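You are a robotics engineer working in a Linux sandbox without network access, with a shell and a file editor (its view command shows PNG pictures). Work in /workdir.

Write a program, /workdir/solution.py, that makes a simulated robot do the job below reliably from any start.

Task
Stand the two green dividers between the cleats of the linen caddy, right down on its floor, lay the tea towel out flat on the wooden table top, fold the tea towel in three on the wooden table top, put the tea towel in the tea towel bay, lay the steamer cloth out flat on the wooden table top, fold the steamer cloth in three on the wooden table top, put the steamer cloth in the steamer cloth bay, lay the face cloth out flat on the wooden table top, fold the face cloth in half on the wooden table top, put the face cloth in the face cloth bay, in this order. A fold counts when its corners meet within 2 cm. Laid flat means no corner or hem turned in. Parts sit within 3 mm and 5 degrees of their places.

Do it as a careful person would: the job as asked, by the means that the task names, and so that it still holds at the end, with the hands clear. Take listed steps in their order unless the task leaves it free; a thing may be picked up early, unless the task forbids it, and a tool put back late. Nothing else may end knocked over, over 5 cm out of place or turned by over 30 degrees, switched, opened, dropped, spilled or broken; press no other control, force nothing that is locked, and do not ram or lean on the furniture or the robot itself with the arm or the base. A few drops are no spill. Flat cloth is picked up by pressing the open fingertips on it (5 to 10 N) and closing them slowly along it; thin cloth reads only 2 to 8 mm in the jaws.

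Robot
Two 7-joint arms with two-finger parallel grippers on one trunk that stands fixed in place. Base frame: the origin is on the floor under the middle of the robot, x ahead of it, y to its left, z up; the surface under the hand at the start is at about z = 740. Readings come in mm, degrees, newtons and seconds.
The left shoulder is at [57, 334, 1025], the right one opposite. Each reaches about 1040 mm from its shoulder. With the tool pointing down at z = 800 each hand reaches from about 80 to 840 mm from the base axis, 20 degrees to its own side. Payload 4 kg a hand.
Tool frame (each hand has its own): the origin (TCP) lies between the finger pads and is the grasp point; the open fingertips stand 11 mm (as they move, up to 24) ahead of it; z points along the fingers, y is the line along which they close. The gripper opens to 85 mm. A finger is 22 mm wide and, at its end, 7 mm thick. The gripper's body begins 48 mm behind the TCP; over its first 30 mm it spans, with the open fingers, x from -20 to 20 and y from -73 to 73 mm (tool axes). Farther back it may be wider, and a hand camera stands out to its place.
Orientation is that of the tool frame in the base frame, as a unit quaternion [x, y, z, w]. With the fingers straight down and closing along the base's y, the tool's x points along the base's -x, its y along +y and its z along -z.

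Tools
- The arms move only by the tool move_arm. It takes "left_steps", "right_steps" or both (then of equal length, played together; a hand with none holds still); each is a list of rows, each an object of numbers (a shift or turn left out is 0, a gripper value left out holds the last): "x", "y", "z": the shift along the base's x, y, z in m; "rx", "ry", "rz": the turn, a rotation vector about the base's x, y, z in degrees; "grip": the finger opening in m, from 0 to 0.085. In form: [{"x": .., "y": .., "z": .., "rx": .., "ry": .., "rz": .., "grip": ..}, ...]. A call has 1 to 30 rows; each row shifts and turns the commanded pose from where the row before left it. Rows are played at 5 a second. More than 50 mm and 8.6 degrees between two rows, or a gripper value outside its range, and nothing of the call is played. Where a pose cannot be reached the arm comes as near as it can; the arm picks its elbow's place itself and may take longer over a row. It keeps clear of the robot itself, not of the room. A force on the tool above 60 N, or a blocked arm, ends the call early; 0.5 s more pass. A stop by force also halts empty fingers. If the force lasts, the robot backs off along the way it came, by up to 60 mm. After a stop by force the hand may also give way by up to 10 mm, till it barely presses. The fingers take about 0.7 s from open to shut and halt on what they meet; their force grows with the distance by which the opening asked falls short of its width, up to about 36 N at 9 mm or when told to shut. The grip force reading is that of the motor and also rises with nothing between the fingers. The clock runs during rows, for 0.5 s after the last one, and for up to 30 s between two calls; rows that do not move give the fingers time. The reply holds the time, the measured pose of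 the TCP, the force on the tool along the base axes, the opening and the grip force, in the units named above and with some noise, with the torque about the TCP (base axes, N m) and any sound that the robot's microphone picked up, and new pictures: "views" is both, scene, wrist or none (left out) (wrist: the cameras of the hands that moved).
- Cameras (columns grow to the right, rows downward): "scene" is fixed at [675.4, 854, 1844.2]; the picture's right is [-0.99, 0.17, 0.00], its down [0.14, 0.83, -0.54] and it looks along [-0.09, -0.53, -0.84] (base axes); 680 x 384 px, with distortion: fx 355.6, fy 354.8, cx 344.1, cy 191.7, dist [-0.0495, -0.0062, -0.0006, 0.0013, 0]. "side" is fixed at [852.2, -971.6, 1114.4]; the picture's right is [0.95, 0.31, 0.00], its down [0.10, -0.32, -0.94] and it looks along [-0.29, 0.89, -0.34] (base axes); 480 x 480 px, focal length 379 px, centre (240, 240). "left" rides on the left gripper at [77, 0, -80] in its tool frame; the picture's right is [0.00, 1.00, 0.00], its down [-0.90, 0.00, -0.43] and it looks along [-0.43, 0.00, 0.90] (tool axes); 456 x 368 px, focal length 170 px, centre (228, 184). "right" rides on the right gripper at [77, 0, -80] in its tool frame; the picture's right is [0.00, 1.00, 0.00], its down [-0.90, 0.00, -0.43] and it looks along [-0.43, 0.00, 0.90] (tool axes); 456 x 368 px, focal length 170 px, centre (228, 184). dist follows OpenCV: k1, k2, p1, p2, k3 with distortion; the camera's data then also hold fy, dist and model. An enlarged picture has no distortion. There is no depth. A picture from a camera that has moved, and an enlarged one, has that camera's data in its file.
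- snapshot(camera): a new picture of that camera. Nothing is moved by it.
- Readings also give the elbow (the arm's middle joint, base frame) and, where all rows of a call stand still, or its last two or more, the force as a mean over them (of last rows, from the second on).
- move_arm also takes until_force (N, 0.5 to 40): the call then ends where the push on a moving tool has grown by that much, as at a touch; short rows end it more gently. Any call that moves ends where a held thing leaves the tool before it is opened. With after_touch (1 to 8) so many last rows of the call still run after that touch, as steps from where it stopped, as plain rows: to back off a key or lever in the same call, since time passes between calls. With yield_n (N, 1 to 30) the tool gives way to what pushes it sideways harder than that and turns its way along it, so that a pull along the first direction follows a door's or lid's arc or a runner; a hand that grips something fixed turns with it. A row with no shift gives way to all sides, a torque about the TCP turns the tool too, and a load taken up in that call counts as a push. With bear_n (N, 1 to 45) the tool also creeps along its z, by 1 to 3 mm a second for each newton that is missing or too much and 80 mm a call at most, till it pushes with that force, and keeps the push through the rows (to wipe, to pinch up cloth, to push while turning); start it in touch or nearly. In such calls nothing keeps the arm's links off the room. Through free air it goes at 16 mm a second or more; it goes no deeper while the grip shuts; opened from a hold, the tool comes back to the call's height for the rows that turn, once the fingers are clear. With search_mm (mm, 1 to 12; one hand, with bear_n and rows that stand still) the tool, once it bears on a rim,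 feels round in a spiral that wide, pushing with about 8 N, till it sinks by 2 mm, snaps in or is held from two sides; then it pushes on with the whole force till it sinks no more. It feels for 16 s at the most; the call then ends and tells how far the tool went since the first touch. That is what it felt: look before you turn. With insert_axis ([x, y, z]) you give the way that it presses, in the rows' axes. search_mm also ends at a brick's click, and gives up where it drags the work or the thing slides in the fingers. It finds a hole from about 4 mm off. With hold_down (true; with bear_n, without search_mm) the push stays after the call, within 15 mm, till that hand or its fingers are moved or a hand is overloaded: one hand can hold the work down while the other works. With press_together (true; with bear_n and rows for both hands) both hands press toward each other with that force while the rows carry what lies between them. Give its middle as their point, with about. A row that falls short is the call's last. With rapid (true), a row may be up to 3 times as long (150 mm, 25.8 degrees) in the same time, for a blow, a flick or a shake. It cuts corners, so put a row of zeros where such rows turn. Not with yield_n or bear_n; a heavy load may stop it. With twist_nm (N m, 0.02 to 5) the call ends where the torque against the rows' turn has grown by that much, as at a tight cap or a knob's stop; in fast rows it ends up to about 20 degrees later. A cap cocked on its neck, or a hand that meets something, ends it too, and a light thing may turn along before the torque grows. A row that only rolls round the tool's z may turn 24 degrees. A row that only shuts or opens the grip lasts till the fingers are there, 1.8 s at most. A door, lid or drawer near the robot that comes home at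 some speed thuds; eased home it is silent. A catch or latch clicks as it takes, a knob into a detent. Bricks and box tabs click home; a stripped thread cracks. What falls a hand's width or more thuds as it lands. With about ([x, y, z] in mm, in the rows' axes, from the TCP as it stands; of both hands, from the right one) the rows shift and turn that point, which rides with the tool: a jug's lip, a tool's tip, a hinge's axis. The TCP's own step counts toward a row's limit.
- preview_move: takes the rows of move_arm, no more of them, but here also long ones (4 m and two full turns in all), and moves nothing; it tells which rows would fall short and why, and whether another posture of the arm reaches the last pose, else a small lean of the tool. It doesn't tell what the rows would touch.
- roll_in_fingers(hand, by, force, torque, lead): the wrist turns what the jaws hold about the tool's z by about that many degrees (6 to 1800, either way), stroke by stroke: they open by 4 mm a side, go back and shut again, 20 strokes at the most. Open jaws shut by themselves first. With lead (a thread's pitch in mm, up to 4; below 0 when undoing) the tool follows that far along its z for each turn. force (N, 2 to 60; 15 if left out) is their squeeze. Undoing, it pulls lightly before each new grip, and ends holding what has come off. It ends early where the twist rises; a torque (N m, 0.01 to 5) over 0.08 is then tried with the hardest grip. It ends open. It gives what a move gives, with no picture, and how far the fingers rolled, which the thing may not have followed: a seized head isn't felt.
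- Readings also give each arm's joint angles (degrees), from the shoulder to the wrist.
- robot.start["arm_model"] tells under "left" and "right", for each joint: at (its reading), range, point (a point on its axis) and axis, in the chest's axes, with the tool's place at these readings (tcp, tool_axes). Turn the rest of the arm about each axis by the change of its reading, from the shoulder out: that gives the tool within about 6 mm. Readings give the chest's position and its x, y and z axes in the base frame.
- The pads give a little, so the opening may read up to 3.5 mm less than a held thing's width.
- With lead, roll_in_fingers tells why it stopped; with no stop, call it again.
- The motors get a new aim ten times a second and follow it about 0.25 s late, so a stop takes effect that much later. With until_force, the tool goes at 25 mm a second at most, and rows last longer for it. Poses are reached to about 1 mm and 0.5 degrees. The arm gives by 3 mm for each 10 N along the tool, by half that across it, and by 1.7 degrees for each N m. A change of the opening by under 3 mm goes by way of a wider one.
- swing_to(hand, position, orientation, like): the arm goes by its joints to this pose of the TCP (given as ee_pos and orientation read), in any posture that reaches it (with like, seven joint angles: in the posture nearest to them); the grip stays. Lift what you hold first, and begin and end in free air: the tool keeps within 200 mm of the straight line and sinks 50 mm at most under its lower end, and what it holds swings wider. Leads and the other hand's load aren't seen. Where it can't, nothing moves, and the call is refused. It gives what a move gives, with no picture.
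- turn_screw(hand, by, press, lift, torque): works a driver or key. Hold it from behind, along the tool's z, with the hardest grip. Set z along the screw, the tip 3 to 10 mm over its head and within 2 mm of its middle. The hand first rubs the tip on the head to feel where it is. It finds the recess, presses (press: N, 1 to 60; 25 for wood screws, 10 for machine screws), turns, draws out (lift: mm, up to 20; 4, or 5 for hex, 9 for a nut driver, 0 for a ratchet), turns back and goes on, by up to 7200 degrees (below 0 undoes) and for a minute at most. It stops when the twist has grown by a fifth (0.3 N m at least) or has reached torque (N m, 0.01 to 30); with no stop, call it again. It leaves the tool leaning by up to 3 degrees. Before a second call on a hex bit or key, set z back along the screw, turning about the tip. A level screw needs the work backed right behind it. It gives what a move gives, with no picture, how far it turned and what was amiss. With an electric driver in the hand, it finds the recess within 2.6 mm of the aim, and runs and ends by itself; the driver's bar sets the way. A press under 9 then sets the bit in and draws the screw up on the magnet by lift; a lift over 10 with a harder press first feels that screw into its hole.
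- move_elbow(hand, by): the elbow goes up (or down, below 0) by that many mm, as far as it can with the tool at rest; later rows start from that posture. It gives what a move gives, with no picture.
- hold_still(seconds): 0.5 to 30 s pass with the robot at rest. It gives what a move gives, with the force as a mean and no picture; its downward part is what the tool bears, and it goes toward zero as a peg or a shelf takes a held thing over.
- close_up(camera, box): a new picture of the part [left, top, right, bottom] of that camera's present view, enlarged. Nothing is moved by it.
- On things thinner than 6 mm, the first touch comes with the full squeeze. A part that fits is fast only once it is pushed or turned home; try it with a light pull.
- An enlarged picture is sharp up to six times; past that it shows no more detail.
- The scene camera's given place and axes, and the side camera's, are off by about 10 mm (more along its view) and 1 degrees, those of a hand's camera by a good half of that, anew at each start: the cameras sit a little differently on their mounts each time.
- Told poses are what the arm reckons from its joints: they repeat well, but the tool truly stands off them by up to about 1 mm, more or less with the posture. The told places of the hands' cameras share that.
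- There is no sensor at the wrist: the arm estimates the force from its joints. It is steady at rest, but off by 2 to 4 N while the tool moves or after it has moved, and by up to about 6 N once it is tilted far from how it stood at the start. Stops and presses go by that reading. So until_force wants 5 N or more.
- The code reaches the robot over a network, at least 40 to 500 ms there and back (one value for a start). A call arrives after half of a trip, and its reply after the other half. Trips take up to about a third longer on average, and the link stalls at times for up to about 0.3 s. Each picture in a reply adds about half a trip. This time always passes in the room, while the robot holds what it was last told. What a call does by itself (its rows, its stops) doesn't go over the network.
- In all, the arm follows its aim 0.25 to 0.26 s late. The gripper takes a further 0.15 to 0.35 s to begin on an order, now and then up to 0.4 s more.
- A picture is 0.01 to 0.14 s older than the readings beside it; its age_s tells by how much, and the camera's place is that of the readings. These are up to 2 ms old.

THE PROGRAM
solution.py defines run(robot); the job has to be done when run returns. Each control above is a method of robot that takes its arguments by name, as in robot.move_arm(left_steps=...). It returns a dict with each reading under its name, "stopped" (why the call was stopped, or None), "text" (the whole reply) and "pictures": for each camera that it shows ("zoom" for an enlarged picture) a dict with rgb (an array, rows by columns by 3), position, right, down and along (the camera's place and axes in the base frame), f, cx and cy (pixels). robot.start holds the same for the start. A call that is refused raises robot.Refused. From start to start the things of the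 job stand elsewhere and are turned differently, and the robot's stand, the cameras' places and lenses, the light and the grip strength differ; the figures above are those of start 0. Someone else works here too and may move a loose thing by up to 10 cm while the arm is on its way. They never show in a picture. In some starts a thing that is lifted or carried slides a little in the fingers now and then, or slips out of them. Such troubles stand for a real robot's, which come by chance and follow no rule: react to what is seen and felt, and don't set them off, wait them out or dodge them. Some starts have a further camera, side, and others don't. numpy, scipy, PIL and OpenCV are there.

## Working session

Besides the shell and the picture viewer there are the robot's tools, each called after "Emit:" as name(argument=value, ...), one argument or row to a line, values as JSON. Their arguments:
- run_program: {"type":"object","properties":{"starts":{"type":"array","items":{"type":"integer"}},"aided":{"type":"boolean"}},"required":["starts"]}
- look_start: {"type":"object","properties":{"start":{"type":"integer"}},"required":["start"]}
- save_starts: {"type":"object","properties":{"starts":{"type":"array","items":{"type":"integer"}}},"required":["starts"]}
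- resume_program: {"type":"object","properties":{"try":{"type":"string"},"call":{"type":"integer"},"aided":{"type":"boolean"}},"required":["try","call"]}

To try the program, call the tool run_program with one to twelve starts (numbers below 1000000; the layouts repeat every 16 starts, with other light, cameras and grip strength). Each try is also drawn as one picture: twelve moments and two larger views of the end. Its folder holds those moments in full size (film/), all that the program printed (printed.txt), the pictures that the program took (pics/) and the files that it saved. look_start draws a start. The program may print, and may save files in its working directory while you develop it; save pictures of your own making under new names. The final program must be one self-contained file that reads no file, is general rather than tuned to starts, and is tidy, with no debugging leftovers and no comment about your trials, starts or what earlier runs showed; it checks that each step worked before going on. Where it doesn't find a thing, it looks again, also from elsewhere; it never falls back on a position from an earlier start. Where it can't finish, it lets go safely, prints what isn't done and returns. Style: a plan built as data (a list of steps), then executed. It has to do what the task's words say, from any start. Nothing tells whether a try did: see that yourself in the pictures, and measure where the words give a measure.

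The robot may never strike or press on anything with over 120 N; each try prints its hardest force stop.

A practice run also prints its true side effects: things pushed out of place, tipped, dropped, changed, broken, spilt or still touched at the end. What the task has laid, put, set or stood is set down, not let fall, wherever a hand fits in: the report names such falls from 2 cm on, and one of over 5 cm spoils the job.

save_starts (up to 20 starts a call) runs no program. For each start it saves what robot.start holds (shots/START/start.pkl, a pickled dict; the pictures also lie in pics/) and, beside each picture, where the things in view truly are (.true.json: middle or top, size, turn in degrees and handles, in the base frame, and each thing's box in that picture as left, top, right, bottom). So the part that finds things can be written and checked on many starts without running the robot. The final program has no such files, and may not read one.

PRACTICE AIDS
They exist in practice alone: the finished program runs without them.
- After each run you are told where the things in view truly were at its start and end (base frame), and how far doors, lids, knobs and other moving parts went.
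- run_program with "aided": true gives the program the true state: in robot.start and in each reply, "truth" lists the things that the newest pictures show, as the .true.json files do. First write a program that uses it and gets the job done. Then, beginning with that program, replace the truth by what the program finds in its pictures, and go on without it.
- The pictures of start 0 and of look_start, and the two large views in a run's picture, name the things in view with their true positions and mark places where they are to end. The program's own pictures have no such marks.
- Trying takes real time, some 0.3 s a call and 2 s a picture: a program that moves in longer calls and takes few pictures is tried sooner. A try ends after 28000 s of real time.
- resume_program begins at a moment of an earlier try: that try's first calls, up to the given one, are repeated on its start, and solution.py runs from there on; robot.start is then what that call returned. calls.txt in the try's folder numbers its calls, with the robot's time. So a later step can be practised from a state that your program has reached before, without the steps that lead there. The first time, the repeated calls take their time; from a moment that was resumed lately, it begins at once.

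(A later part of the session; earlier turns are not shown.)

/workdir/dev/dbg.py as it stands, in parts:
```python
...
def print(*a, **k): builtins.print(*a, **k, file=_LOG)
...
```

```bash
cd /workdir; cat dev/x5.py; sed -n 1,60p dev/e5.py; cat dev/mock.py dev/lib.py dev/mont.py
```

```text
import traceback
def truth_of(robot, name, tag=''):
    t = robot.truth[name][0]; c = np.array(t['own_corners'])
    print('  TRUTH', tag, name, c.astype(int).tolist(), 'open', t['lies_open'], 'top', t['top_z'], 'sides', [round(length(c[k] - c[k - 1])) for k in range(4)], 'outline', np.array(t['corners']).astype(int)[:, :2].tolist())
    return c
DATA = []
def look(b, name, tag):
    robot = b.robot
    t = robot.truth[name][0]; c = np.array(t['corners'])[:, :2]; m = (c.min(0) + c.max(0)) / 2
    b.travel({'left': b.camera_over('left', m + (45, 0), 470), 'right': b.rest('right')})
    r = max(np.ptp(c, axis=0).max() / 2 + 50, 170)
    v = b.view('left', np.insert(Box(m, 0, (2 * r, 2 * r)).corners(), 2, b.z, 1))
    DATA.append((tag, name, v.picture, b.mount['left'], robot.truth[name][0], b.low, b.high, b.caddy.centre, b.z))
    pickle.dump(DATA, open('looks.pkl', 'wb'))
    return truth_of(robot, name, 'LOOK ' + tag)
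def play(b, frames, speed=200, **k):
    """frames: list of {hand: (tips, yaw, grip)}"""
    paths = {h: [b.stance(h, *f[h]) for f in frames] for h in frames[0]}
    if any(p is None for ps in paths.values() for p in ps): raise Trouble('unreachable %s' % [(h, np.round(f[h][0]), round(f[h][1])) for f in frames for h in f if b.stance(h, *f[h]) is None])
    return b.arms.move(paths, speed, **k)
def options(b, hand, xy, inward, turn=0):
    out = []
    for dev in (0, 20, -20, 45, -45, 70, -70, 90):
        for s in (90, -90):
            yaw = heading(inward) + dev + s
            P = b.stance(hand, at(xy, b.z), yaw, level=True)
            if P is None: continue
            tw = wrap(yaw - b.arms.azimuth(hand, xy))
            lean = math.degrees(math.acos(min(1, -P.rot.apply(UP)[2])))
            out.append((abs(dev) + 0.7 * lean + 0.1 * abs(tw), Pinch(xy, b.arms.azimuth(hand, xy) + tw, inward), P))
    return sorted(out, key=lambda o: o[0])
def one_hand(b, name, k, start, end):
    c = np.array(b.robot.truth[name][0]['own_corners']); m = np.array(b.robot.truth[name][0]['centre'])
    cl = CLOTHS[name]; D = math.hypot(cl.width, cl.length) - 20
    d = unit((m - c[k])[:2])
    opts = options(b, 'left', c[k][:2] + 12 * d, d)
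    if not opts: print('no option'); return False
    p = opts[0][1]
    if not pinch(b, {'left': p}, 36, 4 + 3 * cl.thickness): print('EMPTY'); return False
    u = unit(end - start); yaw = wrap(p.yaw + heading(-u) - heading(d))
    if abs(yaw) > 100: yaw = wrap(yaw, 180)
    y0 = yaw_of(b.arms.aim['left'])
    F = lambda xy, z, yaw=yaw, g=None: {'left': (at(xy, b.z + z), yaw, g)}
    play(b, [F(p.xy, 110, y0), F((p.xy + start) / 2, D * 0.8, (wrap(y0) + yaw) / 2), F(start, D + 15)], 250)
    play(b, [F(start, D + 15)] * 2 + [F(start + (end - start) * s, z) for s, z in ((0.08, D - 10), (0.3, D * 0.7), (0.82, D * 0.15), (0.95, 20), (1, 8))] + [F(end, 8, g=25.), F(end + 25 * u, 12), F(end + 30 * u, 70)], 200)
    return True
def exposure(robot, name):
    t = robot.truth[name][0]; c = np.array(t['own_corners']); m = np.array(t['centre'])
    return np.array([length((q - m)[:2]) - 2 * (q[2] - 741) - 0.3 * max(0, q[0] - 780) for q in c])
def area(b, cl):
    x0 = max(b.low[0] + 35, 325)
    return x0, b.caddy.centre[1] + 158 + 48
def release(b, frame, u, style, z=3):
    """frame: {hand: (xy, yaw)}; u: way the hem points"""
    F = lambda d, h, g=None: {k: (at(xy + d * u, b.z + h), yaw, g) for k, (xy, yaw) in frame.items()}
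    if style == 0: play(b, [F(0, z), F(0, z, 36.), F(0, 60)], 100)
    if style == 1: play(b, [F(0, z + 1), F(0, z + 1, 14.), F(35, z + 1), F(40, 60)], 60)
    if style == 2: play(b, [F(0, z + 8), F(0, z + 8, 20.), F(20, z + 10), F(30, 60)], 80)
    if style == 3: play(b, [F(0, z), F(6, z, 12.), F(12, z, 24.), F(18, z, 36.), F(24, z + 3), F(40, z + 6), F(40, 60)], 40)
def two_hand(b, name, var):
    robot = b.robot; cl = CLOTHS[name]; t = robot.truth[name][0]
    c = np.array(t['own_corners']); m = np.array(t['centre'])[:2]; flat = t['lies_open'] > 0.8
    ex = exposure(robot, name); best = None
    for i in range(4):
        for j in ((i + 1) % 4, (i - 1) % 4):
            short = name != 'tea towel' or j == i ^ 1
            W, L = (cl.width, cl.length) if short else (cl.length, cl.width)
            A, B = c[i][:2], c[j][:2]; d = length(A - B); e = unit(A - B)
            n = across(e) * np.sign(across(e) @ (m - A))
            turn = wrap(90 - heading(e))
            if abs(turn) > 115: continue
            ins = [unit(m - A), unit(m - B)]; xy = [A + 12 * ins[0], B + 12 * ins[1]]
            if d > 0.85 * W:
                ins = [n, n] if var['close'] == 'x' else [unit(n - e), unit(n + e)]
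                xy = [A + 12 * n - 13 * e, B + 12 * n + 13 * e]
            for (c1, p1, P1), (c2, p2, P2) in itertools.product(options(b, 'left', xy[0], ins[0])[:6], options(b, 'right', xy[1], ins[1])[:6]):
                cost = c1 + c2 + 0.3 * abs(turn) - ex[i] - ex[j] + (W - d) + (0 if short else 150 if flat else 60) + (100 if {i, j} == var.get('last') else 0)
                if best and cost > best[0]: continue
                if hand_gap(P1, P2) < 12 or abs(p1.yaw + turn + 15) > 125 or abs(p2.yaw + turn - 35) > 125: continue
                best = (cost, p1, p2, turn, W, L, np.sign(np.cross(at(e, 0), at(n, 0))[2]), {i, j})
    if best is None: return False
    _, p1, p2, turn, W, L, side, var['last'] = best
    print('PAIR', var['last'], np.round(p1.xy), round(p1.yaw), np.round(p2.xy), round(p2.yaw), 'turn', round(turn), W, side)
    held = pinch(b, {'left': p1, 'right': p2}, 36, 4 + (1 if flat else 3) * cl.thickness)
    if len(held) < 2:
        print('EMPTY', held); b.arms.move({h: [Pose(grip=30.), raised(b.arms.aim[h], 60)] for h in HANDS}); return True
    x0, y0 = area(b, cl); yc = y0 + W / 2
    u = V(side, 0)   # side>0: body lies towards -x, so drag away
    end = V(x0 + L - 10, yc) if side > 0 else V(x0 + 10, yc)
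    start = end - u * (L + (0 if side > 0 else 25))
    mid, d = (p1.xy + p2.xy) / 2, length(p1.xy - p2.xy)
    def F(xy, z, gap, share=1.0, g=None):
        e = bearing(90 - turn * (1 - share))
        return {h: (at(xy + s * e * gap / 2, b.z + z), p.yaw + share * turn, g) for h, s, p in (('left', 1, p1), ('right', -1, p2))}
    d -= 4
    H = L + 10
    play(b, [F(mid, 80, d, 0), F(mid + (start - mid) * 0.3, 0.55 * H, d, 0.33), F(mid + (start - mid) * 0.65, 0.85 * H, d, 0.67), F(start, H, d)], 250)
    play(b, [F(start, H, W + 40)], 25, until_force=6)
    gap = length(tips_of(b.arms.measured('left')) - tips_of(b.arms.measured('right')))
    print('GAP', round(d), round(gap), W)
    robot.zoom('scene', at(start, b.z + L / 2), 280); truth_of(robot, name, 'hang')
    gap -= 8
    play(b, [F(start + (end - start) * s, z, gap) for s, z in ((0.0, H), (0.08, L - 25), (0.3, L * 0.68), (0.82, L * 0.15), (0.95, 20), (1, 10))], 200)
    f = F(end, 0, gap)
    release(b, {h: (f[h][0][:2], f[h][1]) for h in f}, u, var['lay'], cl.thickness)
    return True
def is_flat(robot, name):
    t = robot.truth[name][0]; c = np.array(t['own_corners']); cl = CLOTHS[name]
    s = sorted(length(c[k] - c[k - 1]) for k in range(4))
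    return t['lies_open'] > 0.93 and s[0] > 0.93 * s[1] and s[2] > 0.95 * s[3] and c[:, 2].max() < 752 and (name != 'tea towel' or abs(c[0][1] - c[1][1]) > 200)
def edge_pinch(b, A, B, n, var, inset=12, side=13, opening=36, layers=1, cl=None):
    if A[1] < B[1]: A, B = B, A
    e = unit(A - B)
    ins = [n, n] if var['close'] == 'x' else [unit(n - e), unit(n + e)] if var['close'] == 'diag' else [-e, e]
    xy = [A + inset * n - side * e, B + inset * n + side * e]
    best = None
    for (c1, p1, P1), (c2, p2, P2) in itertools.product(options(b, 'left', xy[0], ins[0])[:6], options(b, 'right', xy[1], ins[1])[:6]):
        if hand_gap(P1, P2) > 12 and (best is None or c1 + c2 < best[0]): best = (c1 + c2, p1, p2)
    ps = {'left': best[1], 'right': best[2]}
    held = pinch(b, ps, opening, 4 + layers * cl.thickness, var['still'])
    print('HELD', held, [b.arms.opening(h) for h in HANDS], [round(wrap(p.yaw)) for p in ps.values()])
    return ps
def fold(b, name, A, B, n, travel, var, under):
    robot = b.robot; cl = CLOTHS[name]
    ps = edge_pinch(b, A, B, n, var, cl=cl)
    robot.zoom('scene', at((A + B) / 2, b.z), 170); truth_of(robot, name, 'pinched')
    g = 30.0
    shift = 18 * var['still']
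    run_ = travel - 2 * g + (18 - shift) * 0   # from the point where the cloth leaves the fingers
    start = {h: p.xy + shift * n for h, p in ps.items()}
    run_ = travel - 2 * g + 0
    ell = run_ / 2
    F = lambda s, z: {h: (at(start[h] + n * run_ * s, b.z + z), p.yaw, None) for h, p in ps.items()}
    base = under * cl.thickness
    play(b, [F(0.2, 0.45 * ell), F(0.4, 0.8 * ell), F(0.6, 0.8 * ell), F(0.85, 0.4 * ell + base), F(0.97, 14 + base), F(1, 8 + base)], 120)
    robot.zoom('scene', at((A + B) / 2 + n * travel * 0.7, b.z), 170); truth_of(robot, name, 'landed')
    release(b, {h: (start[h] + n * run_, p.yaw) for h, p in ps.items()}, n, var['fold'], base + cl.thickness + 1)
def outline(robot, name):
    c = np.array(robot.truth[name][0]['corners'])[:, :2]; o = c[np.argsort(c[:, 0])]
    n = unit(o[2:].mean(0) - o[:2].mean(0))
    return o[:2], o[2:], n, length(o[2:].mean(0) - o[:2].mean(0))
def stow(b, name, var):
    robot = b.robot; cl = CLOTHS[name]
    near, far, n, L = outline(robot, name)
    edge, n = (far, -n) if var['edge'] == 'far' else (near, n)
    ps = edge_pinch(b, *edge, n, dict(var, close=var['carry'], still=0), inset=var['inset'], side=var['side'], opening=var['open'], layers=cl.layers, cl=cl)
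    robot.zoom('scene', at(edge.mean(0), b.z), 170); truth_of(robot, name, 'pinched')
    mid = (ps['left'].xy + ps['right'].xy) / 2; gap = length(ps['left'].xy - ps['right'].xy) - 2
    u = -V(np.sign(n[0]), 0); turn = wrap(heading(-u) - heading(n))
    end = b.caddy.point((cl.bay, 0)) + u * (L / 2 - 22); start = end - u * (L - 45)
    def F(xy, z, share=1.0):
        e = bearing(90 - turn * (1 - share))
        return {h: (at(xy + s * e * gap / 2, b.z + z), ps[h].yaw + share * turn, None) for h, s in (('left', 1), ('right', -1))}
    play(b, [F(mid + n * L * 0.3, L * 0.5, 0), F(mid + n * L * 0.6, L + 60, 0.3), F(start, L + 60), F(start, L + 5)], 150)
    robot.zoom('scene', at(start, b.z + 60), 200); truth_of(robot, name, 'carried')
    play(b, [F(start + (end - start) * s, 6 + z) for s, z in ((0.1, L - 30), (0.5, L * 0.55), (0.9, L * 0.2), (1, cl.layers * cl.thickness + 4))], 100)
    f = F(end, 0)
    G = lambda z, g=None: {h: (at(f[h][0][:2], b.z + 6 + z), f[h][1], g) for h in f}
    play(b, [G(cl.layers * cl.thickness + 2), G(cl.layers * cl.thickness + 2, 34.), G(90)], 100)
    b.travel({'left': b.rest('left'), 'right': b.camera_over('right', b.caddy.point((cl.bay, 0)), 300)})
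    b.view('right'); truth_of(robot, name, 'stowed')
import traceback
def truth_of(robot, name, tag=''):
    t = robot.truth[name][0]; c = np.array(t['own_corners'])
    print('  TRUTH', tag, name, c.astype(int).tolist(), 'open', t['lies_open'], 'top', t['top_z'], 'sides', [round(length(c[k] - c[k - 1])) for k in range(4)], 'outline', np.array(t['corners']).astype(int)[:, :2].tolist())
    return c
DATA = []
def look(b, name, tag):
    robot = b.robot
    t = robot.truth[name][0]; c = np.array(t['corners'])[:, :2]; m = (c.min(0) + c.max(0)) / 2
    b.travel({'left': b.camera_over('left', m + (45, 0), 470), 'right': b.rest('right')})
    r = max(np.ptp(c, axis=0).max() / 2 + 50, 170)
    v = b.view('left', np.insert(Box(m, 0, (2 * r, 2 * r)).corners(), 2, b.z, 1))
    DATA.append((tag, name, v.picture, b.mount['left'], robot.truth[name][0], b.low, b.high, b.caddy.centre, b.z))
    pickle.dump(DATA, open('looks.pkl', 'wb'))
    return truth_of(robot, name, 'LOOK ' + tag)
def play(b, frames, speed=200, **k):
    """frames: list of {hand: (tips, yaw, grip)}"""
    paths = {h: [b.stance(h, *f[h]) for f in frames] for h in frames[0]}
    if any(p is None for ps in paths.values() for p in ps): raise Trouble('unreachable %s' % [(h, np.round(f[h][0]), round(f[h][1])) for f in frames for h in f if b.stance(h, *f[h]) is None])
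    return b.arms.move(paths, speed, **k)
def options(b, hand, xy, inward, turn=0):
    out = []
    for dev in (0, 20, -20, 45, -45, 70, -70, 90):
        for s in (90, -90):
            yaw = heading(inward) + dev + s
            P = b.stance(hand, at(xy, b.z), yaw, level=True)
            if P is None: continue
            tw = wrap(yaw - b.arms.azimuth(hand, xy))
            lean = math.degrees(math.acos(min(1, -P.rot.apply(UP)[2])))
            out.append((abs(dev) + 0.7 * lean + 0.1 * abs(tw), Pinch(xy, b.arms.azimuth(hand, xy) + tw, inward), P))
    return sorted(out, key=lambda o: o[0])
def one_hand(b, name, k, start, end):
    c = np.array(b.robot.truth[name][0]['own_corners']); m = np.array(b.robot.truth[name][0]['centre'])
    cl = CLOTHS[name]; D = math.hypot(cl.width, cl.length) - 20
    d = unit((m - c[k])[:2])
    opts = options(b, 'left', c[k][:2] + 12 * d, d)
    if not opts: print('no option'); return False
    p = opts[0][1]
    if not pinch(b, {'left': p}, 36, 4 + 3 * cl.thickness): print('EMPTY'); return False
    u = unit(end - start); yaw = wrap(p.yaw + heading(-u) - heading(d))
    if abs(yaw) > 100: yaw = wrap(yaw, 180)
    y0 = yaw_of(b.arms.aim['left'])
    F = lambda xy, z, yaw=yaw, g=None: {'left': (at(xy, b.z + z), yaw, g)}
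    play(b, [F(p.xy, 110, y0), F((p.xy + start) / 2, D * 0.8, (wrap(y0) + yaw) / 2), F(start, D + 15)], 250)
    play(b, [F(start, D + 15)] * 2 + [F(start + (end - start) * s, z) for s, z in ((0.08, D - 10), (0.3, D * 0.7), (0.82, D * 0.15), (0.95, 20), (1, 8))] + [F(end, 8, g=25.), F(end + 25 * u, 12), F(end + 30 * u, 70)], 200)
    return True
def exposure(robot, name):
    t = robot.truth[name][0]; c = np.array(t['own_corners']); m = np.array(t['centre'])
    return np.array([length((q - m)[:2]) - 2 * (q[2] - 741) - 0.3 * max(0, q[0] - 780) for q in c])
def area(b, cl):
    x0 = max(b.low[0] + 35, 325)
    return x0, b.caddy.centre[1] + 158 + 48
def release(b, frame, u, style, z=3):
    """frame: {hand: (xy, yaw)}; u: way the hem points"""
    F = lambda d, h, g=None: {k: (at(xy + d * u, b.z + h), yaw, g) for k, (xy, yaw) in frame.items()}
    if style == 0: play(b, [F(0, z), F(0, z, 36.), F(0, 60)], 100)
    if style == 1: play(b, [F(0, z + 1), F(0, z + 1, 14.), F(35, z + 1), F(40, 60)], 60)
    if style == 2: play(b, [F(0, z + 8), F(0, z + 8, 20.), F(20, z + 10), F(30, 60)], 80)
    if style == 3: play(b, [F(0, z), F(6, z, 12.), F(12, z, 24.), F(18, z, 36.), F(24, z + 3), F(40, z + 6), F(40, 60)], 40)
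def two_hand(b, name, var):
class Mock:
    Refused = Exception
    def __init__(s, k):
        s.start = pickle.load(open('/workdir/shots/%d/start.pkl' % k, 'rb'))
        s.start['truth'] = json.load(open('/workdir/shots/%d/pics/000_scene.true.json' % k))['things']
        s.st = {k: v for k, v in s.start.items()}; s.st['stopped'] = None; s.st['text'] = ''; s.mingap = 1e9; s.minslack = 1e9; s.arms = None
    def swing_to(s, hand, position, orientation, like):
        s.st[hand + '_ee_pos'] = position; s.st[hand + '_orientation'] = orientation; return dict(s.st)
    def move_arm(s, **kw):
        n = max(len(kw.get(h + '_steps', [])) for h in HANDS); assert 0 < n <= 30
        for i in range(n):
            P = {}
            for h in HANDS:
                p = np.array(s.st[h + '_ee_pos']); R = Rotation.from_quat(s.st[h + '_orientation'])
                if h + '_steps' in kw:
                    r = kw[h + '_steps'][i]; d = V(r['x'], r['y'], r['z']) * 1000; w = V(r['rx'], r['ry'], r['rz'])
                    assert length(d) <= 50 and length(w) <= 8.6 or kw.get('rapid')
                    p = p + d; R = Rotation.from_rotvec(w, degrees=True) * R
                    if 'grip' in r: s.st[h + '_opening'] = max(2, r['grip'] * 1000)
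                    s.st[h + '_force'] = [0, 0, 7]
                s.st[h + '_ee_pos'] = np.round(p, 1).tolist(); s.st[h + '_orientation'] = R.as_quat().tolist(); P[h] = Pose(p, R)
                if s.arms: s.minslack = min(s.minslack, s.arms.slack(h, P[h]))
            s.mingap = min(s.mingap, hand_gap(*P.values()))
        s.st['clock'] += n / 5 + 0.7
        return dict(s.st)
    def snapshot(s, camera): return dict(s.st, pictures={camera: s.start['pictures'][camera]})
    def close_up(s, camera, box): return dict(s.st, pictures={'zoom': s.start['pictures'][camera]})
def mock_bench(k):
    m = Mock(k); robot = Spy(m); b = Bench(robot)
    T = np.array(robot.truth['wooden table top'][0]['top'])[:2]
    b.low, b.high = T - (345, 595), T + (342, 595); b.caddy = Box(T + (-66.5, -410), 0., CADDY_SIZE)
    for h in HANDS: b.arms.swing(h, b.rest(h))
    m.arms = b.arms
    return m, robot, b
import pickle, json, glob, os, sys
from PIL import Image
for _f in sorted(glob.glob('/workdir/dev/p[0-9]*_*.py')): exec(compile(open(_f).read(), _f, 'exec'))
def load(f):
    d = json.load(open(f[:-4] + '.json')); d = {k: (np.array(v) if isinstance(v, list) else v) for k, v in d.items()}
    d['rgb'] = np.array(Image.open(f).convert('RGB')); return d
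def show(ims, cols=3, out='/tmp/m.png', flip=False):
    ims = [np.stack([i] * 3, -1) if i.ndim == 2 else i for i in ims]
    ims = [np.clip(i, 0, 255).astype(np.uint8) if i.dtype != bool else i.astype(np.uint8) * 255 for i in ims]
    if flip: ims = [i[::-1, ::-1] for i in ims]
    h = max(i.shape[0] for i in ims) + 2; w = max(i.shape[1] for i in ims) + 2; cols = min(cols, len(ims))
    W = np.zeros((h * ((len(ims) + cols - 1) // cols), w * cols, 3), np.uint8)
    for k, i in enumerate(ims): W[k // cols * h:k // cols * h + i.shape[0], k % cols * w:k % cols * w + i.shape[1]] = i
    Image.fromarray(W).save(out)
def V(*a): return np.array(a, float)
import sys
from PIL import Image, ImageDraw
def mont(files, out='/tmp/m.png', cols=3, scale=1.0):
    ims=[Image.open(f).convert('RGB') for f in files]
    ims=[i.resize((int(i.width*scale),int(i.height*scale)),Image.LANCZOS) for i in ims]
    w=max(i.width for i in ims);h=max(i.height for i in ims)
    cols=min(cols,len(ims))
    W=Image.new('RGB',(w*cols,h*((len(ims)+cols-1)//cols)))
    for k,(i,f) in enumerate(zip(ims,files)):
        d=ImageDraw.Draw(i); t=f.split('/')[-1][:-4]; d.rectangle([0,0,6*len(t)+4,12],fill=(0,0,0)); d.text((2,0),t,fill=(255,255,0))
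        W.paste(i,((k%cols)*w,(k//cols)*h))
    W.save(out)
if __name__=='__main__':
    mont(sys.argv[3:],cols=int(sys.argv[1]),scale=float(sys.argv[2]))
```

Emit:
resume_program(
  try="006_start1",
  call=82,
  aided=true,
)

```text
start 1: the program ran to its end; ended at 187 s after 16 calls; force stops 0; side effects: none; picture: runs/007_start1/film.png
truly, at the start (base frame, mm): caddy divider middle [426.0, 251.0, 761.0], turned -7.0 degrees; caddy divider middle [562.0, 132.0, 761.0], turned 7.0 degrees; tea towel middle [367.0, 515.0, 755.0], its own corners [[320.0, 645.0, 767.0], [302.0, 588.0, 742.0], [484.0, 471.0, 741.0], [397.0, 474.0, 757.0]], 25% lying open; wooden table top top [601.0, 300.0, 740.0], turned -90.0 degrees; tea towel bay top [384.0, -110.0, 746.0], turned -90.0 degrees; steamer cloth middle [616.0, 584.0, 759.0], its own corners [[567.0, 629.0, 741.0], [621.0, 532.0, 741.0], [577.0, 552.0, 796.0], [621.0, 700.0, 741.0]], 25% lying open; steamer cloth bay top [538.0, -110.0, 746.0], turned -90.0 degrees; face cloth middle [761.0, 302.0, 759.0], its own corners [[675.0, 337.0, 743.0], [718.0, 263.0, 744.0], [882.0, 239.0, 743.0], [752.0, 400.0, 745.0]], 37% lying open; face cloth bay top [688.0, -110.0, 746.0], turned -90.0 degrees; orange t-shirt middle [607.0, -513.0, 778.0], its own corners (two of the hem, then the upper outer ends) [[591.0, -556.0, 746.0], [594.0, -490.0, 746.0], [590.0, -423.0, 746.0], [646.0, -571.0, 746.0]], the middle of its top edge [611.0, -476.0, 793.0], 18% lying open; washing basket middle [503.0, -505.0, 777.0], turned -90.0 degrees; orange t-shirt middle [405.0, -494.0, 777.0], its own corners (two of the hem, then the upper outer ends) [[335.0, -496.0, 747.0], [396.0, -497.0, 746.0],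 [435.0, -591.0, 746.0], [348.0, -416.0, 751.0]], the middle of its top edge [490.0, -493.0, 748.0], 19% lying open; linen caddy middle [534.0, -110.0, 762.0], turned -90.0 degrees
truly, at the end (base frame, mm): caddy divider middle [473.0, -111.0, 767.0], turned 90.0 degrees; caddy divider middle [603.0, -109.0, 767.0], turned 90.0 degrees; tea towel middle [367.0, 515.0, 755.0], its own corners [[320.0, 645.0, 767.0], [302.0, 588.0, 742.0], [481.0, 471.0, 741.0], [397.0, 474.0, 758.0]], 25% lying open; wooden table top top [601.0, 300.0, 740.0], turned -90.0 degrees; tea towel bay top [385.0, -110.0, 746.0], turned -90.0 degrees; steamer cloth middle [431.0, 312.0, 750.0], its own corners [[359.0, 409.0, 753.0], [366.0, 198.0, 741.0], [387.0, 363.0, 741.0], [582.0, 337.0, 741.0]], 48% lying open; steamer cloth bay top [538.0, -110.0, 746.0], turned -90.0 degrees; face cloth middle [768.0, 302.0, 759.0], its own corners [[672.0, 330.0, 743.0], [737.0, 246.0, 743.0], [902.0, 243.0, 743.0], [751.0, 399.0, 745.0]], 40% lying open; face cloth bay top [688.0, -110.0, 746.0], turned -90.0 degrees; linen caddy middle [535.0, -110.0, 762.0], turned -90.0 degrees; orange t-shirt middle [405.0, -494.0, 777.0], its own corners (two of the hem, then the upper outer ends) [[335.0, -496.0, 747.0], [396.0, -497.0, 746.0], [435.0, -591.0, 746.0], [348.0, -416.0, 751.0]], the middle of its top edge [490.0, -493.0, 748.0], 19% lying open; washing basket middle [503.0, -505.0, 777.0], turned -90.0 degrees; orange t-shirt middle [607.0, -513.0, 778.0], its own corners (two of the hem, then the upper outer ends) [[591.0, -556.0, 746.0], [594.0, -490.0, 746.0], [590.0, -423.0, 746.0], [646.0, -571.0, 746.0]], the middle of its top edge [611.0, -476.0, 793.0], 18% lying open
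0 x 3 12 24 0 high /workdir/runs/007_start1 6094
HELD [1.5, 0.0] [90, 90]
[[359, 409, 753], [366, 198, 741], [387, 363, 741], [582, 337, 741]] 0.48 6164
```

Emit:
resume_program(
  try="006_start1",
  call=82,
  aided=true,
)

```text
start 1: the program ran to its end; ended at 180 s after 16 calls; force stops 0; side effects: none; picture: runs/008_start1/film.png
truly, at the start (base frame, mm): caddy divider middle [426.0, 251.0, 761.0], turned -7.0 degrees; caddy divider middle [562.0, 132.0, 761.0], turned 7.0 degrees; tea towel middle [367.0, 515.0, 755.0], its own corners [[320.0, 645.0, 767.0], [302.0, 588.0, 742.0], [484.0, 471.0, 741.0], [397.0, 474.0, 757.0]], 25% lying open; wooden table top top [601.0, 300.0, 740.0], turned -90.0 degrees; tea towel bay top [384.0, -110.0, 746.0], turned -90.0 degrees; steamer cloth middle [616.0, 584.0, 759.0], its own corners [[567.0, 629.0, 741.0], [621.0, 532.0, 741.0], [577.0, 552.0, 796.0], [621.0, 700.0, 741.0]], 25% lying open; steamer cloth bay top [538.0, -110.0, 746.0], turned -90.0 degrees; face cloth middle [761.0, 302.0, 759.0], its own corners [[675.0, 337.0, 743.0], [718.0, 263.0, 744.0], [882.0, 239.0, 743.0], [752.0, 400.0, 745.0]], 37% lying open; face cloth bay top [688.0, -110.0, 746.0], turned -90.0 degrees; orange t-shirt middle [607.0, -513.0, 778.0], its own corners (two of the hem, then the upper outer ends) [[591.0, -556.0, 746.0], [594.0, -490.0, 746.0], [590.0, -423.0, 746.0], [646.0, -571.0, 746.0]], the middle of its top edge [611.0, -476.0, 793.0], 18% lying open; washing basket middle [503.0, -505.0, 777.0], turned -90.0 degrees; orange t-shirt middle [405.0, -494.0, 777.0], its own corners (two of the hem, then the upper outer ends) [[335.0, -496.0, 747.0], [396.0, -497.0, 746.0], [435.0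, -591.0, 746.0], [348.0, -416.0, 751.0]], the middle of its top edge [490.0, -493.0, 748.0], 19% lying open; linen caddy middle [534.0, -110.0, 762.0], turned -90.0 degrees
truly, at the end (base frame, mm): caddy divider middle [473.0, -111.0, 767.0], turned 90.0 degrees; caddy divider middle [603.0, -109.0, 767.0], turned 90.0 degrees; tea towel middle [367.0, 515.0, 755.0], its own corners [[320.0, 645.0, 767.0], [302.0, 588.0, 742.0], [481.0, 472.0, 741.0], [398.0, 474.0, 756.0]], 25% lying open; wooden table top top [601.0, 300.0, 740.0], turned -90.0 degrees; tea towel bay top [385.0, -110.0, 746.0], turned -90.0 degrees; steamer cloth middle [433.0, 330.0, 750.0], its own corners [[366.0, 408.0, 744.0], [338.0, 253.0, 741.0], [404.0, 366.0, 741.0], [582.0, 335.0, 741.0]], 45% lying open; steamer cloth bay top [538.0, -110.0, 746.0], turned -90.0 degrees; face cloth middle [768.0, 302.0, 759.0], its own corners [[672.0, 330.0, 743.0], [737.0, 246.0, 743.0], [902.0, 243.0, 743.0], [751.0, 399.0, 745.0]], 40% lying open; face cloth bay top [688.0, -110.0, 746.0], turned -90.0 degrees; linen caddy middle [535.0, -110.0, 762.0], turned -90.0 degrees; orange t-shirt middle [405.0, -494.0, 777.0], its own corners (two of the hem, then the upper outer ends) [[335.0, -496.0, 747.0], [396.0, -497.0, 746.0], [435.0, -591.0, 746.0], [348.0, -416.0, 751.0]], the middle of its top edge [490.0, -493.0, 748.0], 19% lying open; washing basket middle [503.0, -505.0, 777.0], turned -90.0 degrees; orange t-shirt middle [607.0, -513.0, 778.0], its own corners (two of the hem, then the upper outer ends) [[591.0, -556.0, 746.0], [594.0, -490.0, 746.0], [590.0, -423.0, 746.0], [646.0, -571.0, 746.0]], the middle of its top edge [611.0, -476.0, 793.0], 18% lying open
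1 diag 5 5 30 0 high /workdir/runs/008_start1 6204
HELD [1.5, 0.0] [-44, 46]
[[366, 408, 744], [338, 253, 741], [404, 366, 741], [582, 335, 741]] 0.45 6273
```

Emit:
resume_program(
  try="006_start1",
  call=82,
  aided=true,
)

```text
start 1: the program ran to its end; ended at 183 s after 16 calls; force stops 0; side effects: none; picture: runs/009_start1/film.png
truly, at the start (base frame, mm): caddy divider middle [426.0, 251.0, 761.0], turned -7.0 degrees; caddy divider middle [562.0, 132.0, 761.0], turned 7.0 degrees; tea towel middle [367.0, 515.0, 755.0], its own corners [[320.0, 645.0, 767.0], [302.0, 588.0, 742.0], [484.0, 471.0, 741.0], [397.0, 474.0, 757.0]], 25% lying open; wooden table top top [601.0, 300.0, 740.0], turned -90.0 degrees; tea towel bay top [384.0, -110.0, 746.0], turned -90.0 degrees; steamer cloth middle [616.0, 584.0, 759.0], its own corners [[567.0, 629.0, 741.0], [621.0, 532.0, 741.0], [577.0, 552.0, 796.0], [621.0, 700.0, 741.0]], 25% lying open; steamer cloth bay top [538.0, -110.0, 746.0], turned -90.0 degrees; face cloth middle [761.0, 302.0, 759.0], its own corners [[675.0, 337.0, 743.0], [718.0, 263.0, 744.0], [882.0, 239.0, 743.0], [752.0, 400.0, 745.0]], 37% lying open; face cloth bay top [688.0, -110.0, 746.0], turned -90.0 degrees; orange t-shirt middle [607.0, -513.0, 778.0], its own corners (two of the hem, then the upper outer ends) [[591.0, -556.0, 746.0], [594.0, -490.0, 746.0], [590.0, -423.0, 746.0], [646.0, -571.0, 746.0]], the middle of its top edge [611.0, -476.0, 793.0], 18% lying open; washing basket middle [503.0, -505.0, 777.0], turned -90.0 degrees; orange t-shirt middle [405.0, -494.0, 777.0], its own corners (two of the hem, then the upper outer ends) [[335.0, -496.0, 747.0], [396.0, -497.0, 746.0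], [435.0, -591.0, 746.0], [348.0, -416.0, 751.0]], the middle of its top edge [490.0, -493.0, 748.0], 19% lying open; linen caddy middle [534.0, -110.0, 762.0], turned -90.0 degrees
truly, at the end (base frame, mm): caddy divider middle [473.0, -111.0, 767.0], turned 90.0 degrees; caddy divider middle [603.0, -109.0, 767.0], turned 90.0 degrees; tea towel middle [367.0, 515.0, 755.0], its own corners [[320.0, 645.0, 767.0], [302.0, 588.0, 742.0], [480.0, 471.0, 741.0], [396.0, 474.0, 758.0]], 25% lying open; wooden table top top [601.0, 300.0, 740.0], turned -90.0 degrees; tea towel bay top [385.0, -110.0, 746.0], turned -90.0 degrees; steamer cloth middle [427.0, 304.0, 751.0], its own corners [[356.0, 379.0, 746.0], [421.0, 230.0, 741.0], [386.0, 306.0, 743.0], [580.0, 321.0, 751.0]], 37% lying open; steamer cloth bay top [538.0, -110.0, 746.0], turned -90.0 degrees; face cloth middle [768.0, 302.0, 759.0], its own corners [[672.0, 330.0, 743.0], [737.0, 246.0, 743.0], [902.0, 243.0, 743.0], [751.0, 399.0, 745.0]], 40% lying open; face cloth bay top [688.0, -110.0, 746.0], turned -90.0 degrees; linen caddy middle [535.0, -110.0, 762.0], turned -90.0 degrees; orange t-shirt middle [405.0, -494.0, 777.0], its own corners (two of the hem, then the upper outer ends) [[335.0, -496.0, 747.0], [396.0, -497.0, 746.0], [435.0, -591.0, 746.0], [348.0, -416.0, 751.0]], the middle of its top edge [490.0, -493.0, 748.0], 19% lying open; washing basket middle [503.0, -505.0, 777.0], turned -90.0 degrees; orange t-shirt middle [607.0, -513.0, 778.0], its own corners (two of the hem, then the upper outer ends) [[591.0, -556.0, 746.0], [594.0, -490.0, 746.0], [590.0, -423.0, 746.0], [646.0, -571.0, 746.0]], the middle of its top edge [611.0, -476.0, 793.0], 18% lying open
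2 y 11 5 30 0 high /workdir/runs/009_start1 6314
HELD [1.5, 0.0] [2, 2]
[[356, 379, 746], [421, 230, 741], [386, 306, 743], [580, 321, 751]] 0.37 6390
```

```bash
cd /workdir; cat runs/007_start1/log.txt | cut -c1-330; ls runs/007_start1/pics runs/007_start1/film
```

```text
0 x 3 12 24 0 high /workdir/runs/007_start1 6094
  #1 t=157.8 real=2 move_arm 4  L [412.6, 219.1, 1123.3] F[0.8, -0.3, 1.4] o85.2/0 j[17, 4, -2, 88, 2, 83, -19] | R [494.8, -130.0, 969.8] F[-0.5, 0.4, -0.1] o36.0/0 j[35, 21, 10, 96, 1, 54, -27]
  TRUTH LOOK before steamer cloth [[313, 339, 753], [318, 98, 744], [562, 93, 741], [554, 345, 741]] open 0.93 top 753.0 sides [241, 241, 244, 252] outline [[562, 93], [554, 345], [313, 339], [318, 98]]
  #3 t=161.5 real=9 move_arm 14  L [551.8, 333.4, 827.8] F[1.2, -1.4, 2.9] o24.0/0 j[8, 39, 14, 95, -12, 48, -80] | R [557.8, 105.4, 828.3] F[0.5, 0.8, 0.0] o24.0/0 j[36, 60, -13, 49, 12, 72, 43]
  #4 t=162.5 real=11 move_arm 2  L [551.7, 333.9, 768.3] F[0.3, 0.6, 2.6] o24.0/0 j[7, 45, 12, 97, -14, 40, -78] | R [558.3, 105.0, 767.4] F[0.2, 0.7, 0.2] o24.0/0 j[36, 64, -13, 52, 13, 65, 43]
  #5 t=163.7 real=14 move_arm 3 {'bear_n': 7} L [551.3, 333.6, 765.1] F[1.3, 0.4, 3.5] o24.0/0 j[7, 45, 12, 97, -14, 39, -78] | R [559.3, 105.1, 765.2] F[-1.7, -0.6, 6.8] o24.0/1 j[36, 65, -13, 52, 13, 64, 43]
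  #6 t=164.9 real=16 move_arm 3 {'bear_n': 7} L [551.5, 333.6, 764.9] F[0.5, 0.3, 8.2] o24.0/0 j[7, 45, 12, 97, -14, 39, -78] | R [559.2, 105.1, 765.2] F[-1.5, -0.5, 6.9] o24.0/1 j[36, 65, -13, 52, 13, 64, 43]
  #7 t=172.9 real=35 move_arm 6 {'bear_n': 7} L [552.4, 333.6, 765.1] F[1.6, 0.6, 6.5] o1.5/44 j[7, 45, 12, 97, -14, 39, -77] | R [558.9, 106.6, 764.9] F[-2.5, 0.7, 7.3] o0.0/36 j[36, 65, -13, 52, 13, 65, 43]
  #8 t=173.7 real=38 move_arm 1  L [551.5, 334.0, 774.0] F[0.8, -0.9, 0.3] o1.5/45 j[7, 44, 12, 97, -14, 40, -77] | R [558.0, 104.9, 772.1] F[-1.1, 0.4, -0.4] o0.0/36 j[36, 64, -13, 51, 13, 66, 43]
HELD [1.5, 0.0] [90, 90]
  TRUTH pinched steamer cloth [[330, 350, 753], [322, 103, 743], [574, 96, 741], [551, 338, 749]] open 0.94 top 761.0 sides [221, 247, 252, 243] outline [[574, 96], [551, 347], [330, 350], [322, 103]]
  #10 t=176.8 real=46 move_arm 8  L [334.8, 332.0, 1021.1] F[-0.5, -0.7, 1.2] o1.5/44 j[18, -3, 17, 114, 1, 69, -91] | R [335.3, 104.0, 1018.6] F[-0.4, 1.6, 0.2] o0.0/35 j[48, 31, -17, 72, 9, 79, 26]
  TRUTH hang steamer cloth [[351, 410, 780], [369, 201, 742], [317, 363, 809], [336, 337, 996]] open 0.2 top 1008.0 sides [228, 213, 183, 190] outline [[411, 238], [351, 410], [305, 345], [369, 201]]
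  #12 t=180.3 real=57 move_arm 10  L [574.5, 331.4, 777.9] F[-1.0, 0.6, 0.8] o1.5/45 j[8, 46, 14, 92, -14, 44, -78] | R [574.9, 104.9, 775.8] F[0.2, 0.0, -0.9] o0.0/36 j[36, 66, -13, 46, 13, 69, 44]
  TRUTH landed steamer cloth [[359, 409, 752], [366, 198, 741], [387, 363, 741], [575, 336, 753]] open 0.48 top 774.0 sides [228, 211, 166, 190] outline [[574, 299], [492, 382], [359, 409], [366, 198]]
  #14 t=183.9 real=64 move_arm 7  L [594.3, 332.1, 821.4] F[1.1, -1.2, 1.0] o23.7/0 j[9, 44, 16, 86, -13, 52, -80] | R [594.5, 104.4, 819.2] F[0.5, 1.8, -1.4] o24.0/0 j[35, 66, -14, 37, 13, 78, 46]
  #15 t=187.3 real=70 move_arm 14  L [445.5, 302.9, 1121.7] F[0.7, 2.8, 1.1] o85.2/0 j[4, 6, 0, 86, 0, 82, -4] | R [495.4, -130.6, 965.9] F[-0.8, 0.9, -0.4] o24.0/0 j[32, 21, 7, 97, 2, 53, -27]
  TRUTH LOOK after steamer cloth [[359, 409, 753], [366, 198, 741], [387, 363, 741], [582, 337, 741]] open 0.48 top 774.0 sides [235, 211, 166, 197] outline [[584, 343], [359, 409], [366, 198], [574, 298]]
[[359, 409, 753], [366, 198, 741], [387, 363, 741], [582, 337, 741]] 0.48 6164
runs/007_start1/film:
00_0s.png
01_16s.png
02_29s.png
03_51s.png
04_67s.png
05_78s.png
06_92s.png
07_108s.png
08_127s.png
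09_151s.png
10_173s.png
11_187s.png

runs/007_start1/pics:
103_zoom.json
103_zoom.png
105_zoom.json
105_zoom.png
114_zoom.json
114_zoom.png
116_zoom.json
116_zoom.png
118_zoom.json
118_zoom.png
122_zoom.json
122_zoom.png
```

```bash
cd /workdir; python3 dev/mont.py 4 0.62 runs/007_start1/pics/{105,114,116,118}_zoom.png runs/008_start1/pics/*_zoom.png runs/009_start1/pics/*_zoom.png; python3 - <<'E'
from PIL import Image; print(Image.open('/tmp/m.png').size)
E
grep -h TRUTH runs/00[89]_start1/log.txt | cut -c1-200
```

```text
(1128, 912)
  TRUTH LOOK before steamer cloth [[313, 339, 753], [318, 98, 744], [562, 93, 741], [554, 345, 741]] open 0.93 top 753.0 sides [241, 241, 244, 252] outline [[562, 93], [554, 345], [313, 339], [318, 98
  TRUTH pinched steamer cloth [[320, 343, 753], [325, 101, 743], [573, 100, 741], [548, 341, 750]] open 0.96 top 761.0 sides [228, 242, 248, 242] outline [[573, 100], [563, 326], [320, 343], [325, 101
  TRUTH hang steamer cloth [[327, 402, 787], [344, 240, 743], [309, 329, 791], [331, 332, 996]] open 0.2 top 1008.0 sides [220, 169, 107, 206] outline [[422, 310], [327, 402], [254, 356], [344, 240]]
  TRUTH landed steamer cloth [[366, 408, 744], [338, 253, 741], [405, 366, 741], [572, 331, 752]] open 0.44 top 774.0 sides [220, 158, 131, 171] outline [[582, 305], [550, 355], [361, 424], [338, 253]
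  TRUTH LOOK after steamer cloth [[366, 408, 744], [338, 253, 741], [404, 366, 741], [582, 335, 741]] open 0.45 top 774.0 sides [228, 158, 131, 181] outline [[578, 302], [581, 339], [361, 424], [338, 
  TRUTH LOOK before steamer cloth [[313, 339, 753], [318, 98, 744], [562, 93, 741], [554, 345, 741]] open 0.93 top 753.0 sides [241, 241, 244, 252] outline [[562, 93], [554, 345], [313, 339], [318, 98
  TRUTH pinched steamer cloth [[321, 349, 753], [316, 104, 743], [564, 96, 741], [552, 341, 749]] open 0.95 top 758.0 sides [231, 245, 248, 245] outline [[564, 96], [562, 341], [321, 349], [316, 104]]
  TRUTH hang steamer cloth [[318, 375, 802], [344, 223, 742], [356, 297, 764], [336, 324, 999]] open 0.2 top 1009.0 sides [204, 165, 78, 237] outline [[372, 369], [318, 375], [260, 275], [344, 223]]
  TRUTH landed steamer cloth [[356, 379, 746], [421, 230, 741], [386, 306, 743], [577, 324, 756]] open 0.37 top 771.0 sides [228, 163, 84, 192] outline [[586, 324], [356, 379], [334, 225], [586, 315]]
  TRUTH LOOK after steamer cloth [[356, 379, 746], [421, 230, 741], [386, 306, 743], [580, 321, 751]] open 0.37 top 768.0 sides [231, 163, 84, 195] outline [[589, 314], [356, 379], [334, 225], [585, 3
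```

View /tmp/m.png

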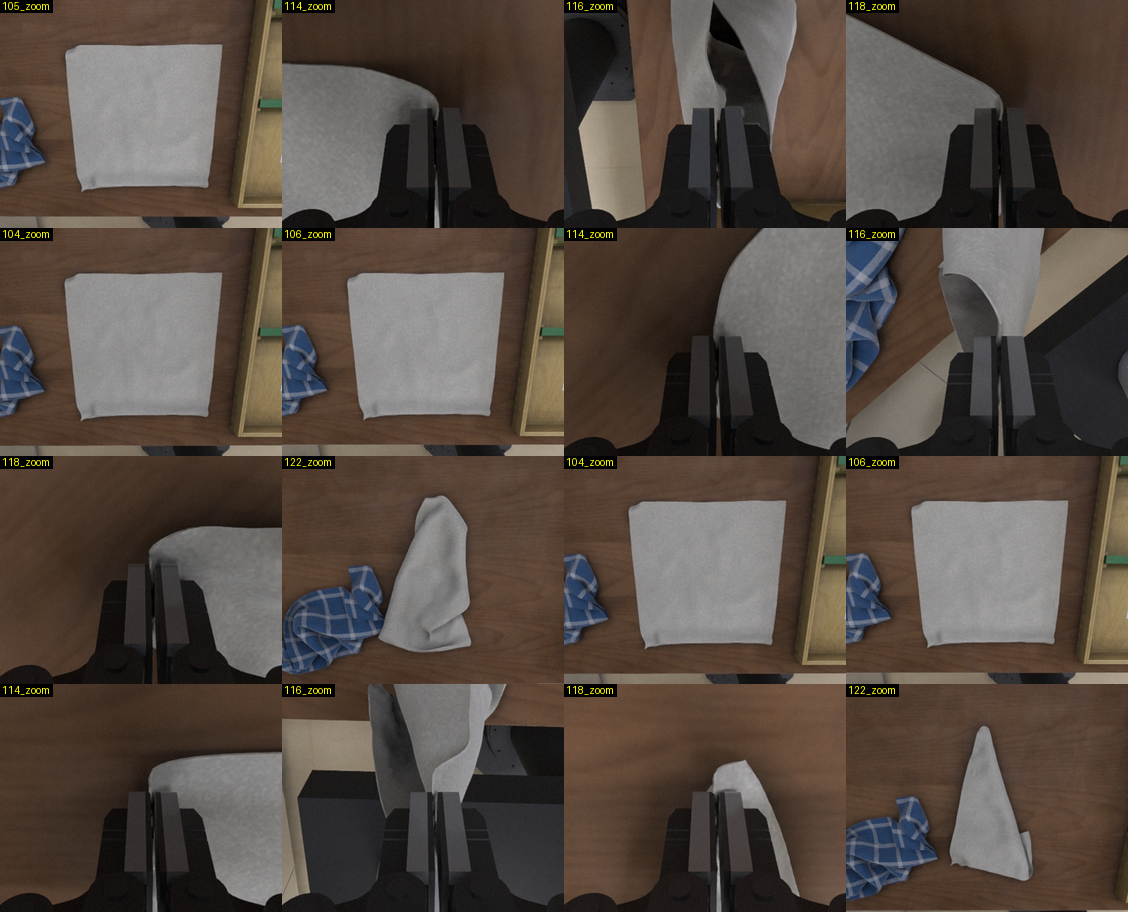

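Emit:
resume_program(
  try="006_start1",
  call=82,
  aided=true,
)

```text
start 1: the program ran to its end; ended at 198 s after 20 calls; force stops 0; side effects: none; picture: runs/010_start1/film.png
truly, at the start (base frame, mm): caddy divider middle [426.0, 251.0, 761.0], turned -7.0 degrees; caddy divider middle [562.0, 132.0, 761.0], turned 7.0 degrees; tea towel middle [367.0, 515.0, 755.0], its own corners [[320.0, 645.0, 767.0], [302.0, 588.0, 742.0], [484.0, 471.0, 741.0], [397.0, 474.0, 757.0]], 25% lying open; wooden table top top [601.0, 300.0, 740.0], turned -90.0 degrees; tea towel bay top [384.0, -110.0, 746.0], turned -90.0 degrees; steamer cloth middle [616.0, 584.0, 759.0], its own corners [[567.0, 629.0, 741.0], [621.0, 532.0, 741.0], [577.0, 552.0, 796.0], [621.0, 700.0, 741.0]], 25% lying open; steamer cloth bay top [538.0, -110.0, 746.0], turned -90.0 degrees; face cloth middle [761.0, 302.0, 759.0], its own corners [[675.0, 337.0, 743.0], [718.0, 263.0, 744.0], [882.0, 239.0, 743.0], [752.0, 400.0, 745.0]], 37% lying open; face cloth bay top [688.0, -110.0, 746.0], turned -90.0 degrees; orange t-shirt middle [607.0, -513.0, 778.0], its own corners (two of the hem, then the upper outer ends) [[591.0, -556.0, 746.0], [594.0, -490.0, 746.0], [590.0, -423.0, 746.0], [646.0, -571.0, 746.0]], the middle of its top edge [611.0, -476.0, 793.0], 18% lying open; washing basket middle [503.0, -505.0, 777.0], turned -90.0 degrees; orange t-shirt middle [405.0, -494.0, 777.0], its own corners (two of the hem, then the upper outer ends) [[335.0, -496.0, 747.0], [396.0, -497.0, 746.0], [435.0, -591.0, 746.0], [348.0, -416.0, 751.0]], the middle of its top edge [490.0, -493.0, 748.0], 19% lying open; linen caddy middle [534.0, -110.0, 762.0],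 turned -90.0 degrees
truly, at the end (base frame, mm): caddy divider middle [473.0, -111.0, 767.0], turned 90.0 degrees; caddy divider middle [603.0, -109.0, 767.0], turned 90.0 degrees; tea towel middle [367.0, 515.0, 755.0], its own corners [[320.0, 645.0, 767.0], [302.0, 588.0, 742.0], [480.0, 471.0, 741.0], [396.0, 474.0, 758.0]], 25% lying open; wooden table top top [601.0, 300.0, 740.0], turned -90.0 degrees; tea towel bay top [385.0, -110.0, 746.0], turned -90.0 degrees; steamer cloth middle [468.0, 229.0, 743.0], its own corners [[356.0, 359.0, 753.0], [344.0, 112.0, 743.0], [585.0, 95.0, 741.0], [570.0, 341.0, 742.0]], 89% lying open; steamer cloth bay top [538.0, -110.0, 746.0], turned -90.0 degrees; face cloth middle [768.0, 302.0, 759.0], its own corners [[672.0, 330.0, 743.0], [737.0, 246.0, 743.0], [902.0, 243.0, 743.0], [751.0, 399.0, 745.0]], 40% lying open; face cloth bay top [688.0, -110.0, 746.0], turned -90.0 degrees; linen caddy middle [535.0, -110.0, 762.0], turned -90.0 degrees; orange t-shirt middle [405.0, -494.0, 777.0], its own corners (two of the hem, then the upper outer ends) [[335.0, -496.0, 747.0], [396.0, -497.0, 746.0], [435.0, -591.0, 746.0], [348.0, -416.0, 751.0]], the middle of its top edge [490.0, -493.0, 748.0], 19% lying open; washing basket middle [503.0, -505.0, 777.0], turned -90.0 degrees; orange t-shirt middle [607.0, -513.0, 778.0], its own corners (two of the hem, then the upper outer ends) [[591.0, -556.0, 746.0], [594.0, -490.0, 746.0], [590.0, -423.0, 746.0], [646.0, -571.0, 746.0]], the middle of its top edge [611.0, -476.0, 793.0], 18% lying open
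3 x 24 12 30 0 iron /workdir/runs/010_start1 6490
HELD [1.2, 1.5] [90, 90]
[[356, 359, 753], [344, 112, 743], [585, 95, 741], [570, 341, 742]] 0.89 6597
```

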